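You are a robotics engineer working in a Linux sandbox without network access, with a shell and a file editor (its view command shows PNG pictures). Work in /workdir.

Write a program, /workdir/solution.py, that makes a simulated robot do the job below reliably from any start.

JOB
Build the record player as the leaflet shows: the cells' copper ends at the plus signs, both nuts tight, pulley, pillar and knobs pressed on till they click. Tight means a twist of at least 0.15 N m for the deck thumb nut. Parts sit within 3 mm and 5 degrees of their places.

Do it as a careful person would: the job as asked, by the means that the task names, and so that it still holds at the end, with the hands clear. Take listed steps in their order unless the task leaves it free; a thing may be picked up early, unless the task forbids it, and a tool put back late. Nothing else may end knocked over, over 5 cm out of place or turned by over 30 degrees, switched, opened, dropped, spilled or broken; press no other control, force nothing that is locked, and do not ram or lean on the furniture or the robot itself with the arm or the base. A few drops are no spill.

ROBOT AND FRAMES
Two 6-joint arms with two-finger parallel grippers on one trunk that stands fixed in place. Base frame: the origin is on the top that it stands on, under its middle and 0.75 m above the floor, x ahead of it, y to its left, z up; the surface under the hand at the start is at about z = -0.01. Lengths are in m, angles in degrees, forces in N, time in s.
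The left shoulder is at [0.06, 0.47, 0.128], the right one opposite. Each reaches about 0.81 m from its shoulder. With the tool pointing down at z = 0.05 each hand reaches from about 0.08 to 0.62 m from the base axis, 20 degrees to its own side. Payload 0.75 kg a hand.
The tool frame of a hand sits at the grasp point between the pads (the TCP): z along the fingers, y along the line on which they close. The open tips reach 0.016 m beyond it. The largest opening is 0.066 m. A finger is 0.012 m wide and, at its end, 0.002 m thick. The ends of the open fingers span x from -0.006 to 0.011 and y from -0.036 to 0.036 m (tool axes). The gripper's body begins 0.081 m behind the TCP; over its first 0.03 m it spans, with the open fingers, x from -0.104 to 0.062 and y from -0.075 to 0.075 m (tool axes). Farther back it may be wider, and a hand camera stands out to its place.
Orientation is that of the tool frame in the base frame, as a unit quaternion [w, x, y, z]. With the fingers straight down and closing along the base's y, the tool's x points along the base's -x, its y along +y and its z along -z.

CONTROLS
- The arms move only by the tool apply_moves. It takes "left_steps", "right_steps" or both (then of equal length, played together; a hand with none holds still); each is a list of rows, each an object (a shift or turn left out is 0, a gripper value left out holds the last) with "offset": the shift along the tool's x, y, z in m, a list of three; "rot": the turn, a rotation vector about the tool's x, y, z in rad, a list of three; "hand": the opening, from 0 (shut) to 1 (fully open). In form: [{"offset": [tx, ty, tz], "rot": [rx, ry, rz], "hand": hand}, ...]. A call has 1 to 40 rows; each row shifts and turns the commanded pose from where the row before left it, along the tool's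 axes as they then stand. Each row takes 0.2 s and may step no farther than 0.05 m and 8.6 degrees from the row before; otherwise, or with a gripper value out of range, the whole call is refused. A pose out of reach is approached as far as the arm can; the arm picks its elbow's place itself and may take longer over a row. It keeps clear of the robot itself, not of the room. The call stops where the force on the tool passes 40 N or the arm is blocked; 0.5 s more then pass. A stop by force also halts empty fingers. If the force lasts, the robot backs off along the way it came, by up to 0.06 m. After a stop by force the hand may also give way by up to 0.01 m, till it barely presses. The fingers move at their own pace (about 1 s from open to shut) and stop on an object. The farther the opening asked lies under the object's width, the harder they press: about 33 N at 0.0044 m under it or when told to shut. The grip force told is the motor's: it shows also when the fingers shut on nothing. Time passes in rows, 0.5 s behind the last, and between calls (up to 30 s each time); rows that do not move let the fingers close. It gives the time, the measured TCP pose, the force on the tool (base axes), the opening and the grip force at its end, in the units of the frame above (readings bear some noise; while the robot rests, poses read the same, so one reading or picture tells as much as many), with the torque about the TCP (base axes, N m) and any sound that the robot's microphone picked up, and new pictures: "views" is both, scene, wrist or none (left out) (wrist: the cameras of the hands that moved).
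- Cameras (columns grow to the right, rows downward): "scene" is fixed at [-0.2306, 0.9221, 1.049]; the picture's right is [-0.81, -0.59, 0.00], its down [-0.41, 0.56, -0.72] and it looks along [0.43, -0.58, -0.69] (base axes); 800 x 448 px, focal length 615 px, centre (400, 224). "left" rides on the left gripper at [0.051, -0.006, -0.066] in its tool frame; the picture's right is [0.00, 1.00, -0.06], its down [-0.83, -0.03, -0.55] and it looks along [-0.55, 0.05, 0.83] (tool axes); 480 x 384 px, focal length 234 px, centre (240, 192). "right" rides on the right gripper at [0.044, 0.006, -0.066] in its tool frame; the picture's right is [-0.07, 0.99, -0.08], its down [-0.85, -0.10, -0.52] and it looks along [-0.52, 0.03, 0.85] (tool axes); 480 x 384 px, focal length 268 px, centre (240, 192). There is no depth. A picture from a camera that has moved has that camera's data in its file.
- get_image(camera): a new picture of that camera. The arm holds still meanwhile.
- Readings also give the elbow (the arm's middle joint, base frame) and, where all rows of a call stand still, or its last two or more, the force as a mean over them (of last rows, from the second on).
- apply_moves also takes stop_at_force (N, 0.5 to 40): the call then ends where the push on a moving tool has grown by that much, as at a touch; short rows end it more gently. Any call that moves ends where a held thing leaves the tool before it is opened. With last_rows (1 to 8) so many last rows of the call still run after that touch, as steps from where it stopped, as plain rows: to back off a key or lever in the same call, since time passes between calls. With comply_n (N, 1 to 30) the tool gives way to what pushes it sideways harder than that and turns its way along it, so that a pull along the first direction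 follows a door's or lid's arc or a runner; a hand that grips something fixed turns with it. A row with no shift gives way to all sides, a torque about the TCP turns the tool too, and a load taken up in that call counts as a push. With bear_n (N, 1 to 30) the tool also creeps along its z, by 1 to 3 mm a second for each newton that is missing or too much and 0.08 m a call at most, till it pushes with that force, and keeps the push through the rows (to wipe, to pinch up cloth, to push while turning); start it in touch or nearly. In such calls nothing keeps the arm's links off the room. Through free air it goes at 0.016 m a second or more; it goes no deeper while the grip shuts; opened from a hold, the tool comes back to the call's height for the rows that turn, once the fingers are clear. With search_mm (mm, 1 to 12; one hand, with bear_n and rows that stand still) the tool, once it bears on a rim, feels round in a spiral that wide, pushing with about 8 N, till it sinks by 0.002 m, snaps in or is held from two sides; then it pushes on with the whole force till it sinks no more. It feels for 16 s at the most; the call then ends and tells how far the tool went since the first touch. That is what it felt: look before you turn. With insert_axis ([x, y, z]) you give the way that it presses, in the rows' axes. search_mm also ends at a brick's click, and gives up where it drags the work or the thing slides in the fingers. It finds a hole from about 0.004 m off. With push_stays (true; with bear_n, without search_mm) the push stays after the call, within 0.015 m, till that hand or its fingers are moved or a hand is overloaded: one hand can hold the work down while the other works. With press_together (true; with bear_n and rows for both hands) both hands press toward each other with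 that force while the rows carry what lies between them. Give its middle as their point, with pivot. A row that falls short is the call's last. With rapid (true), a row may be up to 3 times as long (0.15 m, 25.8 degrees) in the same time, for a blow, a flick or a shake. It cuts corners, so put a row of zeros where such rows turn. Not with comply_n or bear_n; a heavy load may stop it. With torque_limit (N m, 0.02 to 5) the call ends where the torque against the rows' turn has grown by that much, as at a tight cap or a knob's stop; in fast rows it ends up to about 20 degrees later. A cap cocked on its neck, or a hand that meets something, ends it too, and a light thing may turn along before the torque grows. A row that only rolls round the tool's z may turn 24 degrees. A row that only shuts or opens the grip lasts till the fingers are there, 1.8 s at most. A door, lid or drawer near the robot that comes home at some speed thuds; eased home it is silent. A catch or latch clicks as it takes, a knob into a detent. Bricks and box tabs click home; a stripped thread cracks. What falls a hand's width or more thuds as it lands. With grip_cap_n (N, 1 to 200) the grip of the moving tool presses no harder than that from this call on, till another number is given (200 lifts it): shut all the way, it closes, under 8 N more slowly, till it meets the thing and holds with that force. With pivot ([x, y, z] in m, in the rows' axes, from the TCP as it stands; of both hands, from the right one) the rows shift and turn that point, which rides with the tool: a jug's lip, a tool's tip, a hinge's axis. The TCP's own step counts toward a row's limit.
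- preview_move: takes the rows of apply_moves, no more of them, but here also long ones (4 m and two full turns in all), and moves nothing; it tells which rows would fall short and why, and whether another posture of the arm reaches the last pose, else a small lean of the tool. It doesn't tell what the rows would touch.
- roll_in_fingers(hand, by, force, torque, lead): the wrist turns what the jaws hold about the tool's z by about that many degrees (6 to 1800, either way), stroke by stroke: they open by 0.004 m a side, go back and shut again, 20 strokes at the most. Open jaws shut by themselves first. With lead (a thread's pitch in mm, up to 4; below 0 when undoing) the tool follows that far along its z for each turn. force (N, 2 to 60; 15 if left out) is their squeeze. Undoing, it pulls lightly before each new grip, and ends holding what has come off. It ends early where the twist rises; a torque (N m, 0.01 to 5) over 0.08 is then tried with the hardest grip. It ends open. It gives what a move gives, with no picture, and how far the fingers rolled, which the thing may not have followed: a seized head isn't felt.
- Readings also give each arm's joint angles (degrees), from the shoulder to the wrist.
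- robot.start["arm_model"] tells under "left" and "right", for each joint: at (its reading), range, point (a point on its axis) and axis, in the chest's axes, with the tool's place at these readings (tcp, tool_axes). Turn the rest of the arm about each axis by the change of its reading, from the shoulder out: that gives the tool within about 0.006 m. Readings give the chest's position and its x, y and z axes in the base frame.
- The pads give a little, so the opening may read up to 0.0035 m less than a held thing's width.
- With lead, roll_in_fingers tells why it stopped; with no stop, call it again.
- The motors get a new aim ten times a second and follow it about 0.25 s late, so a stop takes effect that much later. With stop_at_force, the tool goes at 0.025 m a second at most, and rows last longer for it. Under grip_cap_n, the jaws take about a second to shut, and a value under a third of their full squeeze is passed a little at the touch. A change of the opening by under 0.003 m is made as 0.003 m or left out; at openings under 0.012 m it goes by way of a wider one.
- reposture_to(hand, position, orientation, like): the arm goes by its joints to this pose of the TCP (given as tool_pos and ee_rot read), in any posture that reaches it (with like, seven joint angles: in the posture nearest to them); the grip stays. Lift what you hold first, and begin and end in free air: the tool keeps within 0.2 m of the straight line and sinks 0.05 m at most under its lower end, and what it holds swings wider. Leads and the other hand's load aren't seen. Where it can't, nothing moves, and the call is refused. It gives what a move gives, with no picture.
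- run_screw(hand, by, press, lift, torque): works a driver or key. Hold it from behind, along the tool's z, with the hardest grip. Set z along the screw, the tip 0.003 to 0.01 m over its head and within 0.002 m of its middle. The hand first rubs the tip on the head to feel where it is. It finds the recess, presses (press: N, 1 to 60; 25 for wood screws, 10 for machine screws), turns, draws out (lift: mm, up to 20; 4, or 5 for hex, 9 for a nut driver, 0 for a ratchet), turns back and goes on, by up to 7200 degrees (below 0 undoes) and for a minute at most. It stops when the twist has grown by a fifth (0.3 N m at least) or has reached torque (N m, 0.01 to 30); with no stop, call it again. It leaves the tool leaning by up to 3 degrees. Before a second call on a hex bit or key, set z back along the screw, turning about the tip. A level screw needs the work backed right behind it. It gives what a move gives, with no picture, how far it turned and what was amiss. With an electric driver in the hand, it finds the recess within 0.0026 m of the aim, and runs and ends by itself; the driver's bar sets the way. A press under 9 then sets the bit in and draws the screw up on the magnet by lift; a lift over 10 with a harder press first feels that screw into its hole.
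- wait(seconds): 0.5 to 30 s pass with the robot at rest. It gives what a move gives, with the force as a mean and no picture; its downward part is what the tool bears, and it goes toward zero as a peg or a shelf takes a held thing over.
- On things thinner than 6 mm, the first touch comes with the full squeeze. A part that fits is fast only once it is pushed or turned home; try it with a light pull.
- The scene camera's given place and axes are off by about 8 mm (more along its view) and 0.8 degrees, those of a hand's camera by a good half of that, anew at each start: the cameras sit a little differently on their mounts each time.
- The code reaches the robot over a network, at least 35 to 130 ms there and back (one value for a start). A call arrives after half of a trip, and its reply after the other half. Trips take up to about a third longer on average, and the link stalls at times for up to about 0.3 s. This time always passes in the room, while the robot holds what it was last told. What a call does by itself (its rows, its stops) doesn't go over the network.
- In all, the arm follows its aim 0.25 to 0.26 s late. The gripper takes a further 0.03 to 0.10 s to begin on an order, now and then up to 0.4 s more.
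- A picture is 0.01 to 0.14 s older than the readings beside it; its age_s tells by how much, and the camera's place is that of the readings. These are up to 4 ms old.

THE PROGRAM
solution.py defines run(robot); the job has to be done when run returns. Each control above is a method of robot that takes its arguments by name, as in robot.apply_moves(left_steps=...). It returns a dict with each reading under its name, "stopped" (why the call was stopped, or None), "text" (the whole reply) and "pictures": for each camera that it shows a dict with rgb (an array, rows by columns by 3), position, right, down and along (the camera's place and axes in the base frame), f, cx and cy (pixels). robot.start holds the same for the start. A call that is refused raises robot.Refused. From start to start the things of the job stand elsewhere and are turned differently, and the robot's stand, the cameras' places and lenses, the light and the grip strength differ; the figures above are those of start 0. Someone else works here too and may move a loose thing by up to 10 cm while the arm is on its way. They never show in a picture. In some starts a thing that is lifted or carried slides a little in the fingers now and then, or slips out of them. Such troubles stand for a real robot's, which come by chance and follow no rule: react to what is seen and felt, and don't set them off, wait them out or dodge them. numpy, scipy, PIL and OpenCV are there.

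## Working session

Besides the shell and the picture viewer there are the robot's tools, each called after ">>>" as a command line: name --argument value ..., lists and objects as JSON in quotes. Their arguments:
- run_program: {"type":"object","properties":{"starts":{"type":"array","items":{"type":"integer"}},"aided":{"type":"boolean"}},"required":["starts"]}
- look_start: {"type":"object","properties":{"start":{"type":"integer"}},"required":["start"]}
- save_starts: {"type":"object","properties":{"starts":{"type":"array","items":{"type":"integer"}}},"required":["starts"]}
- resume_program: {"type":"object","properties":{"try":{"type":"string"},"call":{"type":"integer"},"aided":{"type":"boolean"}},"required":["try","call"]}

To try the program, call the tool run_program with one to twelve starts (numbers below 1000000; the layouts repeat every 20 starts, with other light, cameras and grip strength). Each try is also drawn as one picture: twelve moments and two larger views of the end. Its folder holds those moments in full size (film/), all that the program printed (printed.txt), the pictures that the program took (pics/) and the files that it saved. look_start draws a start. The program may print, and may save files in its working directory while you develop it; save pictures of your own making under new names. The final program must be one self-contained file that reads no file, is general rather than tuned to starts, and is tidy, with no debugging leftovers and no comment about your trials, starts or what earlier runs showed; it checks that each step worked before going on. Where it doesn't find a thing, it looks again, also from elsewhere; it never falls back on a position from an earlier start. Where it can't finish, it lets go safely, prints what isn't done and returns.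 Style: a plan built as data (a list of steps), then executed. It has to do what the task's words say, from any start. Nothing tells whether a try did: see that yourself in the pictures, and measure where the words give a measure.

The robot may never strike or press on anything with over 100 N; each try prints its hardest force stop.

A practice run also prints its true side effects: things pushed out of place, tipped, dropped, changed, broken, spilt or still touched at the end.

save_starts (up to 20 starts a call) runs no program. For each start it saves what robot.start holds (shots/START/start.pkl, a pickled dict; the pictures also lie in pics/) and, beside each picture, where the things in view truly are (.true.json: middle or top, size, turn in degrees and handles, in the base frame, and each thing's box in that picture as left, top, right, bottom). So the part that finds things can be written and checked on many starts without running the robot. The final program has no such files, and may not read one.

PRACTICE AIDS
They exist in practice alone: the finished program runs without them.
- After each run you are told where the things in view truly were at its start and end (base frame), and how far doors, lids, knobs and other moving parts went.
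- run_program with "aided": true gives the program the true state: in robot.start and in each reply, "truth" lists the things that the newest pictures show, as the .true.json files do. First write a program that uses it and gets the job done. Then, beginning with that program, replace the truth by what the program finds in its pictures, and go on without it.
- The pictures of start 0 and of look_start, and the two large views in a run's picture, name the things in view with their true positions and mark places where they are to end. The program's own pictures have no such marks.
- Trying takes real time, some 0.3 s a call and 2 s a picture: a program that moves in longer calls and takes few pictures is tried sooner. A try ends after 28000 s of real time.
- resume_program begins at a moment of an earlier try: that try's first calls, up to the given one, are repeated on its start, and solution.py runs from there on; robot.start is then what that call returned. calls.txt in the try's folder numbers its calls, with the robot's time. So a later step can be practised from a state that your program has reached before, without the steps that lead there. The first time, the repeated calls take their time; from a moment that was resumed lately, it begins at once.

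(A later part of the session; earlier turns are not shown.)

View /workdir/tmp/a.png

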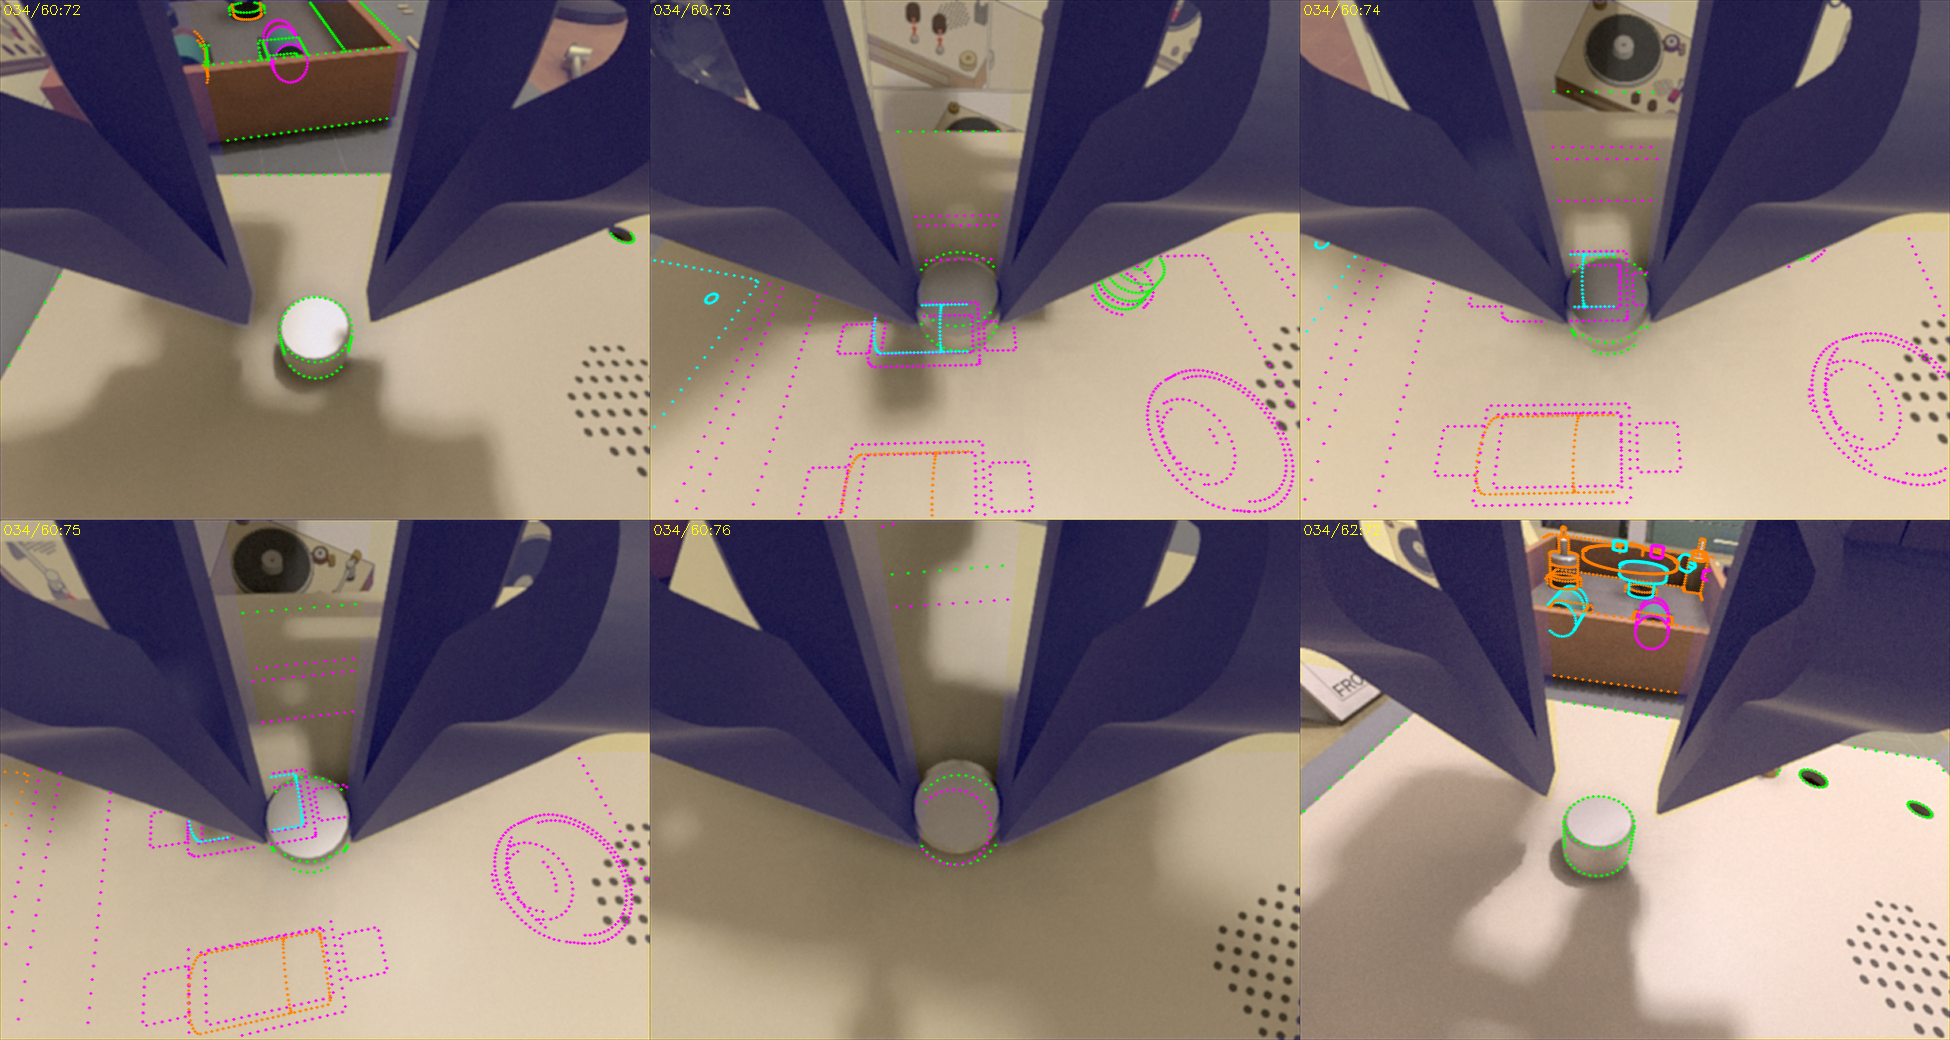

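```bash
cd /workdir && ls && wc -l src/*.py && ls dev runs | head -120
```

```text
body.py
dev
full.py
pics
runs
shots
solution.py
src
start0
tmp
xlib.py
    94 src/00_head.py
   186 src/10_shape.py
   173 src/20_kit.py
   148 src/30_vision.py
   350 src/40_arm.py
   152 src/50_calibrate.py
   221 src/55_find.py
   198 src/58_scene.py
   206 src/60_plan.py
   174 src/70_handle.py
   368 src/80_steps.py
  2270 total
dev:
ba.py
bad.py
both.sh
brief.py
build.sh
core.py
creeps.py
cw.sh
ed.py
fine.py
fine2.py
fine3.py
fine4.py
fric.py
fric2.py
fric3.py
fric4.py
harness.py
ik1.py
kfit.py
lg.sh
log.py
m_case.py
m_finger.py
m_finger2.py
m_parts.py
measure.py
mk_groups.py
mv.py
nutlog.py
offs.py
paints.py
pk.py
refit.py
relive.py
scores.py
selfc.py
selfc10.py
selfc2.py
selfc3.py
selfc4.py
selfc5.py
selfc6.py
selfc7.py
selfc8.py
selfc9.py
show.py
t_big.py
t_cal.py
t_cal2.py
t_col.py
t_drift.py
t_drift2.py
t_find.py
t_grip.py
t_kind.py
t_mis.py
t_mock.py
t_mount.py
t_off.py
t_prof.py
t_route.py
t_scene.py
t_sing.py
t_terms.py
views.py

runs:
002_start1
003_start0
004_start1
005_start13
005_start16
005_start9
006_start1
007_start0
007_start18
008_start0
008_start1
008_start12
008_start13
008_start14
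008_start16
008_start18
008_start2
008_start3
008_start4
008_start6
008_start9
009_start2
010_start2
011_start12
011_start14
011_start4
011_start9
012_start0
012_start1
012_start2
012_start3
013_start0
013_start1
013_start2
013_start3
013_start4
014_start0
015_start14
015_start3
015_start4
015_start6
015_start9
016_start3
016_start4
016_start6
016_start9
017_start16
017_start3
017_start9
018_start0
018_start1
```

```bash
cd /workdir && cat src/00_head.py src/10_shape.py src/20_kit.py
```

```text
"""Build the record player kit with two soft arms and their hand cameras."""
import copy
import itertools
from contextlib import suppress
from dataclasses import dataclass
from functools import lru_cache

import cv2
import numpy as np
from scipy import ndimage
from scipy.linalg import block_diag
from scipy.spatial.transform import Rotation

MM = 0.001
DEG = np.pi / 180
EX, EY, EZ = np.eye(3)
HANDS = ("left", "right")


# ---------------------------------------------------------------------------
# Poses (4 x 4 matrices) and twists (shift, then rotation vector)
# ---------------------------------------------------------------------------

def dot(a, b):
    return np.einsum("...i,...i->...", a, b)


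def norm(v):
    return np.sqrt(dot(v, v))


def unit(v):
    v = np.asarray(v, float)
    return v / np.maximum(norm(v), 1e-12)[..., None]


def angle(a, b):
    return np.arccos(np.clip(dot(unit(a), unit(b)), -1, 1))


def wrap(a):
    return (a + np.pi) % (2 * np.pi) - np.pi


def heading(v):
    return np.arctan2(v[1], v[0])


def turn(rotvec):
    return cv2.Rodrigues(np.array(rotvec, float))[0]


def rotvec(rotation):
    return Rotation.from_matrix(rotation).as_rotvec()


def swing(a, b):
    """The smallest rotation that takes direction a to direction b."""
    axis = np.cross(a, b)
    if norm(axis) < 1e-9:
        axis = np.cross(a, EX if abs(unit(a)[0]) < 0.9 else EY)
    return turn(unit(axis) * angle(a, b))


def pose(place=(0, 0, 0), rotation=None):
    out = np.eye(4)
    out[:3, 3] = place
    if rotation is not None:
        out[:3, :3] = rotation
    return out


def inverse(frame):
    return pose(-frame[:3, 3] @ frame[:3, :3], frame[:3, :3].T)


def apply(frame, points):
    return np.asarray(points) @ frame[:3, :3].T + frame[:3, 3]


def shifted(frame, shift):
    return pose(frame[:3, 3] + shift, frame[:3, :3])


def turned(frame, rotation, about):
    return pose(about + rotation @ (frame[:3, 3] - about), rotation @ frame[:3, :3])


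def from_twist(twist):
    return pose(twist[:3], turn(twist[3:6]))


def to_twist(frame):
    return np.r_[frame[:3, 3], rotvec(frame[:3, :3])]
# ---------------------------------------------------------------------------
# Shapes: turned and box-like pieces, given in millimetres
# ---------------------------------------------------------------------------

SQUARE = ((1, 1), (-1, 1), (-1, -1), (1, -1))


def crease_weight(paint, other):
    return 1.0 if paint != other else 0.0 if paint == "black" else 0.4


class Shape:
    """A rigid body as edges (for fitting), skin points (for colour) and solids (for hiding and clearance)."""

    def __init__(self, scale=1.0, spacing=2.0):
        self.unit = scale * MM
        self.spacing = spacing
        self.edges = np.zeros((0, 17))   # point, tangent, both faces' normals and widths, rounding, weights
        self.limbs = np.zeros((0, 9))    # point on the axis, axis, radius, slope, side
        self.skin = np.zeros((0, 7))     # point, normal, paint
        self.solids = []                 # centre, axes, half sizes, round

    @property
    def middle(self):
        return (self.skin[:, :3].min(0) + self.skin[:, :3].max(0)) / 2

    def _edge(self, points, tangent, first, second, widths=(99, 99), rounding=0.0, rim=1.0, crease=1.0):
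        """An edge weighs `rim` where only one of its faces is seen and `crease` where both are."""
        style = np.r_[np.r_[widths, rounding] * self.unit, rim, crease]
        columns = [np.broadcast_to(c, points.shape) for c in (points * self.unit, tangent, first, second)]
        self.edges = np.vstack([self.edges, np.hstack(columns + [np.tile(style, (len(points), 1))])])

    def _skin(self, points, normal, paint):
        if paint:
            rows = np.c_[points * self.unit, np.broadcast_to(normal, points.shape),
                         np.full(len(points), list(PAINTS).index(paint))]
            self.skin = np.vstack([self.skin, rows])

    def _steps(self, length, least=1, coarser=1.0):
        count = max(least, int(length / (self.spacing * coarser) + 0.43))
        return (np.arange(count) + 0.5) / count

    def _spokes(self, radius, axis, least=12, coarser=1.0):
        around = 2 * np.pi * self._steps(2 * np.pi * radius, least, coarser)
        return np.c_[np.cos(around), np.sin(around), 0 * around] @ swing(EZ, axis).T

    def solid(self, centre, half, axes=np.eye(3), is_round=False):
        self.solids.append((np.array(centre) * self.unit, axes, np.array(half) * self.unit, is_round))
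        return self

    def line(self, start, end, first=EZ, second=EZ, **style):
        start, end = np.array(start, float), np.array(end, float)
        points = start + np.outer(self._steps(norm(end - start), 2), end - start)
        self._edge(points, unit(end - start), first, second, **style)
        return self

    def polygon(self, corners, **style):
        for start, end in zip(corners, np.roll(corners, -1, axis=0)):
            self.line(start, end, **style)
        return self

    def circle(self, centre, radius, normal=EZ, least=20, **style):
        spokes = self._spokes(radius, normal, least)
        self._edge(centre + radius * spokes, np.cross(normal, spokes), normal, normal, **style)
        return self

    def patch(self, centre, half, paint, coarser=2.0):
        grid = itertools.product(*((2 * self._steps(2 * h, 1, coarser) - 1) * h for h in half), [0])
        self._skin(np.array(list(grid)) + centre, EZ, paint)
        return self

    def lathe(self, profile, at=(0, 0, 0), axis=EZ, rounding=0.0, filled=True):
        """A turned piece. Profile rows are radius, height and the next face's paint; the body is on their left."""
        at, axis = np.array(at, float), np.array(axis, float)
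        corners = np.array([row[:2] for row in profile], float)
        runs = np.diff(corners, axis=0)
        normals = unit(np.c_[runs[:, 1], -runs[:, 0]])
        for i, ((radius, height), before, after) in enumerate(zip(corners[1:-1], normals, normals[1:])):
            spokes = self._spokes(radius, axis)
            bend = before[0] * after[1] - before[1] * after[0]
            self._edge(at + radius * spokes + height * axis, np.cross(axis, spokes),
                       before[0] * spokes + before[1] * axis, after[0] * spokes + after[1] * axis,
                       widths=norm(runs[i:i + 2]) * (1 if bend else 3),
                       rounding=rounding * (bend > 0.9 and before[0] + after[0] > 0),
                       rim=float(bend > 0.01), crease=crease_weight(profile[i][2], profile[i + 1][2]))
        for start, run, normal, row in zip(corners, runs, normals, profile):
            for radius, height in start + np.outer(self._steps(norm(run), 0, 2.0), run):
                spokes = self._spokes(radius, axis, 3, 2.0)
                self._skin(at + radius * spokes + height * axis, normal[0] * spokes + normal[1] * axis, row[2])
            if run[1] < 1.2 or normal[0] < 0.3:
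                continue
            for (radius, height), side in itertools.product(start + np.outer(self._steps(run[1]), run), (1, -1)):
                limb = np.r_[(at + height * axis) * self.unit, axis, radius * self.unit, run[0] / run[1], side]
                self.limbs = np.vstack([self.limbs, limb])
            slices = 1 + int(abs(run[0]) / 3) if filled else 0
            for radius, height in start + np.outer((np.arange(slices) + 0.5) / max(slices, 1), run):
                radius -= abs(run[0]) / slices / 2
                self.solid(at + height * axis, (radius, radius, run[1] / slices / 2), swing(EZ, axis), True)
        return self

    def block(self, low, high, paint=None, rounding=0.0, filled=True):
        low, high = np.array(low, float), np.array(high, float)
        centre, half, axes = (low + high) / 2, abs(high - low) / 2, np.eye(3)
        for i, a, b in itertools.product(range(3), (1, -1), (1, -1)):
            first, second = a * axes[i - 1], b * axes[i - 2]
            middle = centre + (first + second) * half
            self.line(middle - axes[i] * half, middle + axes[i] * half, first, second, rounding=rounding,
                      widths=(2 * half[i - 2], 2 * half[i - 1]), crease=crease_weight(paint, paint))
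        for i, side in itertools.product(range(3), (1, -1)):
            ticks = [[side] if j == i else 2 * self._steps(2 * half[j], 1, 2.0) - 1 for j in range(3)]
            self._skin(centre + np.array(list(itertools.product(*ticks))) * half, side * axes[i], paint)
        return self.solid(centre, half) if filled else self

    def tray(self, centre, half, wall, low, floor, high, paint):
        """Four upright walls round an open rectangle."""
        (x, y), (a, b) = centre, half
        inner = np.array([(x + i * (a - wall), y + j * (b - wall), 0) for i, j in SQUARE])
        outer = np.array([(x + i * a, y + j * b, 0) for i, j in SQUARE])
        style = dict(widths=(wall, high - low), crease=crease_weight(paint, paint))
        self.polygon(inner + floor * EZ)
        for i, out in enumerate((EX, EY, -EX, -EY)):
            self.line(*outer[[i - 1, i]] + high * EZ, EZ, out, **style)
            self.line(*inner[[i - 1, i]] + high * EZ, EZ, -out, **style)
            self.line(*outer[[i - 1, i]] + low * EZ, -EZ, out, rim=0.5)
            self.line(outer[i] + low * EZ, outer[i] + high * EZ, out, np.cross(EZ, out), crease=0.0)
        for side in (1, -1):
            for middle, size in (((x + side * (a - wall / 2), y), (wall / 2, b)),
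                                 ((x, y + side * (b - wall / 2)), (a, wall / 2))):
                self.solid((*middle, (low + high) / 2), (*size, (high - low) / 2))
                self.patch((*middle, high), size, paint)
        return self

    def outline(self, eye, resolution):
        """Points, their shifts by rounding, tangents and weights of the edges as seen from the eye.

        Edges that face away weigh nothing, nor do creases within `resolution` (an angle) of the next edge.
        """
        point, tangent, first, second = (self.edges[:, i:i + 3] for i in (0, 3, 6, 9))
        rounding, as_rim, as_crease = self.edges[:, 14:].T
        ray = unit(eye - point)
        facing = np.c_[dot(first, ray), dot(second, ray)]
        crease = facing.min(1) > 0
        rim = (facing.max(1) > 0.05) & ~crease
        out = unit(np.cross(tangent, ray))
        out = np.where(crease[:, None], unit(first + second), out * np.sign(dot(out, first + second))[:, None])
        inset = rounding[:, None] * (out - first - second)
        apart = (facing * self.edges[:, 12:14]).min(1) > resolution * norm(eye - point)
        weight = rim * as_rim + apart * as_crease * np.where(rounding > 0, 0.6, 1.0)
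        centre, axis = self.limbs[:, :3], self.limbs[:, 3:6]
        radius, slope, side = self.limbs[:, 6:].T
        height = dot(eye - centre, axis)
        across = eye - centre - height[:, None] * axis
        cosine = (radius + slope * height) / np.maximum(norm(across), 1e-9)
        sine = side * np.sqrt(np.clip(1 - cosine ** 2, 0, 1))
        spoke = np.clip(cosine, -1, 1)[:, None] * unit(across) + sine[:, None] * np.cross(axis, unit(across))
        limb_weight = (abs(cosine) < 0.95) * norm(across) / norm(eye - centre)
        return (np.vstack([point, centre + radius[:, None] * spoke]), np.vstack([inset, 0 * spoke]),
                np.vstack([tangent, unit(axis + slope[:, None] * spoke)]), np.r_[weight, limb_weight])

    def hides(self, points, eye):
        """Which of the points lie behind this body, seen from the eye (all in its own frame)."""
        if not self.solids:
            return np.zeros(len(points), bool)
        centre, axes, half, is_round = (np.array(column) for column in zip(*self.solids))
        start = (points - centre[:, None]) @ axes
        ray = (eye - centre[:, None]) @ axes - start + 1e-12
        half = half[:, None] - 0.35 * MM
        a, b = (-half - start) / ray, (half - start) / ray
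        enter, leave = np.maximum(np.minimum(a, b).max(-1), 0), np.minimum(np.maximum(a, b).min(-1), 1)
        start, ray = start[..., :2], ray[..., :2]
        nearest = np.clip(-dot(start, ray) / dot(ray, ray), enter, leave)
        beside = is_round[:, None] & (norm(start + nearest[..., None] * ray) > half[..., 0])
        return ((enter < leave) & ~beside).any(0)

    def distance(self, points):
        """Signed distance from points in this body's frame to its solids; far ones get a lower bound."""
        radius = max(norm(centre) + norm(half) for centre, _, half, _ in self.solids)
        distance = norm(points) - radius
        near = distance < 0.06
        nearest, points = np.inf, points[near]
        for centre, axes, half, is_round in self.solids:
            local = abs((points - centre) @ axes)
            gap = np.c_[norm(local[:, :2]), local[:, 2]] - half[1:] if is_round else local - half
            nearest = np.minimum(nearest, norm(np.maximum(gap, 0)) + np.minimum(gap.max(-1), 0))
        distance[near] = nearest
        return distance
# ---------------------------------------------------------------------------
# The kit at its nominal size (mm); the deck's axes are the case's when it is on
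# ---------------------------------------------------------------------------

# Colours against the board's grey: log red/green, log blue/green and log brightness; means, then spreads.
PAINTS = {
    "grey": ((0.0, 0.0, 0.0), (0.05, 0.05, 0.25)),
    "cream": ((0.06, -0.15, 0.55), (0.05, 0.06, 0.2)),
    "wood": ((0.43, -0.42, -0.1), (0.08, 0.12, 0.3)),
    "pine": ((0.29, -0.47, -0.3), (0.08, 0.1, 0.4)),
    "black": ((0.05, -0.06, -1.0), (0.06, 0.09, 0.4)),
    "dark": ((0.03, -0.03, -0.75), (0.05, 0.06, 0.3)),
    "steel": ((0.05, -0.06, 0.2), (0.06, 0.08, 0.45)),
    "brass": ((0.27, -0.85, -0.3), (0.08, 0.22, 0.35)),
    "copper": ((0.58, -0.62, -0.5), (0.12, 0.2, 0.35)),
    "brown": ((0.28, -0.18, -0.65), (0.09, 0.1, 0.35)),
    "red": ((0.82, -0.07, -0.35), (0.24, 0.13, 0.35)),
    "teal": ((-0.53, -0.02, -0.25), (0.14, 0.08, 0.35)),
    "blue": ((-0.11, 0.28, -1.0), (0.1, 0.14, 0.45)),
}

FLOOR, RIM, DECK_TOP, DECK_THICKNESS = 10, 45, 50.4, 4
BOARD_HALF, BOARD_THICKNESS = (430, 180), 12
STUDS = ((122, -82), (-122, 82))
HOLDERS = ((-60, 36), (-60, -36))
KNOB_SHAFTS = ((36, -80), (76, -80))
MOTOR_AXIS, SPEAKER_AXIS, PILLAR_AXIS, IDLER_AXIS, PLATTER_AXIS = (61.5, 65.8), (70, -20), (108, 55), (37.5, 65.8), (-35, 5)
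ARM_REST, TUBE_HEIGHT = (108, -12.2), 9


def build_board(shape):
    shape.spacing = 15
    return shape.block((*np.negative(BOARD_HALF), -BOARD_THICKNESS), (*BOARD_HALF, 0), "grey")


def build_case(shape):
    shape.spacing = 5
    shape.tray((0, 0), (140, 100), 8, 3.6, FLOOR, RIM, "wood").solid((0, 0, FLOOR / 2), (132, 92, FLOOR / 2))
    shape.spacing = 3
    for x, y in HOLDERS:
        shape.tray((x, y), (29.6, 16.9), 3.4, FLOOR, FLOOR, 20.3, "black")
        for sign, paint in ((42, "red"), (-42, "black")):
            shape.polygon([(x + sign + 9 * i, y + 9 * j, FLOOR) for i, j in SQUARE])
            for i, j in SQUARE:
                shape.patch((x + sign + 5.5 * i, y + 5.5 * j, FLOOR), (2, 2), paint, 0.6)
    for x, y in STUDS:
        shape.block((x - 10, y - 10, FLOOR), (x + 10, y + 10, RIM), "pine")
        shape.lathe([(3, RIM, "steel"), (3, 63, "steel"), (0, 63, None)], (x, y, 0), rounding=1)
    for axis, outer, inner, top in ((MOTOR_AXIS, 18.3, 15.5, 18), (SPEAKER_AXIS, 17.6, 14.2, 16)):
        shape.lathe([(outer + 5, FLOOR, None), (outer, FLOOR, "black"), (outer, top, "black"), (inner, top, "black"),
                     (inner, FLOOR, None), (0, FLOOR, None)], (*axis, 0), filled=False)
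    return shape


def build_deck(shape):
    shape.spacing = 6
    shape.block((-140, -100, -DECK_THICKNESS), (140, 100, 0), "cream")
    shape.spacing = 2
    for axis, radius in ((STUDS[0], 3.3), (STUDS[1], 3.3), (MOTOR_AXIS, 6.4), (PILLAR_AXIS, 4.9)):
        shape.circle((*axis, 0), radius)
    shape.lathe([(15, 0, None), (11.7, 0, "steel"), (11.7, 15.5, "steel"), (0, 15.5, None)], (*PLATTER_AXIS, 0),
                rounding=2)
    for axis, collar, top in ((IDLER_AXIS, 4.8, 14.4), (KNOB_SHAFTS[0], 2.9, 11.8), (KNOB_SHAFTS[1], 2.9, 11.8)):
        shape.lathe([(9, 0, None), (5.9, 0, "steel"), (5.9, collar, "steel"), (2.9, collar, "steel"),
                     (2.9, top, "steel"), (0, top, None)], (*axis, 0), rounding=0.5)
    x, y = ARM_REST
    shape.block((x - 7.5, y - 3.55, 0), (x + 7.5, y + 3.55, 20.8), "black")
    for side in (1, -1):
        shape.block((x + 4.5 * side, y - 3.55, 20.8), (x + 7.5 * side, y + 3.55, 29), "black")
    return shape


def build_tone_arm(shape):
    shape.lathe([(0, 0, "steel"), (9, 0, "steel"), (9, 18, "steel"), (0, 18, None)], rounding=0.5)
    shape.lathe([(3, -91, "steel"), (3, -8.5, None)], (0, 0, TUBE_HEIGHT), EY)
    shape.lathe([(4, 8.5, "steel"), (4, 16, "steel"), (2.9, 16, "steel"), (2.9, 34.4, "steel"), (0, 34.4, None)],
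                (0, 0, TUBE_HEIGHT), EY, rounding=0.4)
    return shape.block((-7.5, -113.6, 1), (7.5, -91, 13.3), "red", rounding=0.6)


def turned_from(*profile, rounding=0.6):
    return lambda shape: shape.lathe(profile, rounding=rounding)


def ring(radius, height, bore, paint):
    return turned_from((0, 0, None), (bore, 0, paint), (radius, 0, paint), (radius, height, paint),
                       (bore, height, None), (0, height, None))


@dataclass(frozen=True)
class Hold:
    """A portion of a part that the fingers can take across its axis."""
    middle: tuple
    width: float
    bite: float                 # how far the fingertips reach beyond the middle
    axis: tuple = (0, 0, 1)
    one_way: bool = False       # the fingers close along the portion's x only
    spare: bool = False         # good only for taking the part out of a tight spot


def around_or_by_ends(low, high, width, bite):
    middle = (0, 0, (low + high) / 2)
    return (Hold(middle, width, bite), Hold(middle, high - low, 4, (1, 0, 0), one_way=True, spare=True),
            Hold(middle, width, bite - 4, spare=True))


@dataclass(frozen=True)
class Kind:
    name: str
    build: object
    holds: tuple = ()
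    paint: str = None           # the colour that gives it away
    mark: tuple = None          # the middle and the radius of that colour
    tilts: tuple = (0,)         # the ways it may lie: turns about its y axis, in degrees
    rests: tuple = (0,)         # the tilts at which it may be set down
    nods: tuple = ()            # more ways it may lie: turns about its x axis
    is_round: bool = True       # the same all round its z axis
    two_way: bool = False       # the same upside down
    rim: tuple = None           # the radius and the height of a circle that shows from above
    kilos: float = 0.0


BOARD = Kind("board", build_board)
CASE = Kind("case", build_case)
DECK = Kind("deck", build_deck, (Hold((*PLATTER_AXIS, 8), 23.4, 5.3, one_way=True),), is_round=False, kilos=0.2)
SPEAKER = Kind(
    "speaker",
    turned_from((0, 0, "steel"), (14, 0, "steel"), (14, 17, "steel"), (26, 17, "steel"), (26, 27, "steel"),
                (23, 27, "dark"), (23, 28, "dark"), (0, 28, None), rounding=1.0),
    (Hold((0, 0, 22), 52, 8),), "dark", (0, 0, 24, 20), (0, 25, 57, 180), (0, 57), rim=(25, 27), kilos=0.06)
MOTOR = Kind(
    "motor",
    turned_from((0, 0, "steel"), (14.8, 0, "steel"), (14.8, 11.2, "blue"), (14.8, 21, "steel"), (14.8, 30, "steel"),
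                (5, 30, "steel"), (5, 44, "steel"), (2, 44, "steel"), (2, 53, "steel"), (0, 53, None), rounding=1.0),
    (Hold((0, 0, 21), 30, 7), Hold((0, 0, 21), 30, 3, spare=True)), "blue", (0, 0, 16, 24), (0, 25, 90), (0, 90),
    rim=(15, 30), kilos=0.06)
CELL = Kind(
    "cell",
    turned_from((0, -25, "teal"), (12.8, -25, "teal"), (12.8, 9.2, "copper"), (12.8, 24, "copper"), (0, 24, None),
                rounding=1.2),
    around_or_by_ends(-25, 25, 26, 6), "teal", (0, 0, -8, 14), (70, 90, 110, 0, 180), (90,), kilos=0.06)
NUT = Kind("nut", ring(12.1, 12, 2.8, "brass"), around_or_by_ends(0, 12, 25, 3.5), "brass", (0, 0, 7, 12),
           (0, 28, 55, 90), (0, 25), two_way=True, rim=(12, 11))
PULLEY = Kind("pulley", ring(6.9, 12, 1.9, "brass"), around_or_by_ends(0, 12, 14, 3.5), "brass", (0, 0, 7, 7),
              (0, 40, 90), (0, 20, 90), two_way=True)
WEIGHT = Kind("counterweight", ring(8.85, 13.8, 3.05, "brass"), around_or_by_ends(0, 13.8, 18, 3.0), "brass",
              (0, 0, 7, 9), (0, 67, 90), (0, 90), two_way=True)
KNOB = Kind(
    "knob",
    turned_from((0, 0, None), (3, 0, "brown"), (10.8, 0, "brown"), (10.8, 16, "brown"), (0, 16, None), rounding=1.6),
    around_or_by_ends(0, 16, 22, 5.5), "brown", (0, 0, 9, 11), (0, 28, 55, 90, 180), (0, 90), rim=(10.5, 15))
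IDLER = Kind(
    "idler",
    turned_from((0, 0, "red"), (15.9, 0, "red"), (15.9, 9, "red"), (11.2, 9, "steel"), (11.2, 9.8, "steel"),
                (2.7, 9.8, None), (0, 9.8, None), rounding=0.5),
    (Hold((0, 0, 5), 32, 2.5),), "red", (0, 0, 7, 20), (0, 25, 90, 180), (0, 90))
PILLAR = Kind(
    "pillar",
    turned_from((0, 0, "steel"), (4.3, 0, "steel"), (4.3, 10, "dark"), (10.9, 10, "dark"), (10.9, 26, "dark"),
                (2.8, 26, "steel"), (2.8, 40, "steel"), (0, 40, None)),
    (Hold((0, 0, 18), 22, 5.3), Hold((0, 0, 18), 22, 2.2, spare=True)), "dark", (0, 0, 18, 11), (0, 75, 90, 105), (90,))
PLATTER = Kind(
    "platter",
    turned_from((0, 0, "steel"), (77.9, 0, "steel"), (77.9, 8.5, "steel"), (73.8, 8.5, "dark"), (73.8, 10, "dark"),
                (18.6, 10, "steel"), (18.6, 22, "steel"), (2.5, 22, "steel"), (2.5, 25, "steel"), (0, 25, None),
                rounding=1.2),
    (Hold((0, 0, 16), 38, 3.4),), "dark", (0, 0, 10, 75), (0, 8), rim=(76, 9), kilos=0.25)
TONE_ARM = Kind("tone arm", build_tone_arm,
                (Hold((0, 0, 9), 18, 6, one_way=True), Hold((0, -35, TUBE_HEIGHT), 6, 4, (0, 1, 0), spare=True)),
                "red", (0, -102, 8, 10), (0, 90, -90), (0, 25, -25, 90), (-8, -4, 4, 8), is_round=False)
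STAND = Kind("pillar's stand", lambda shape: shape.block((-12, -12, 0), (12, 12, 12), "cream").circle((0, 0, 12), 5.5),
             (), "cream", (0, 0, 9, 13), is_round=False)
KINDS = (SPEAKER, MOTOR, CELL, NUT, PULLEY, WEIGHT, KNOB, IDLER, PILLAR, PLATTER, TONE_ARM, STAND)
```

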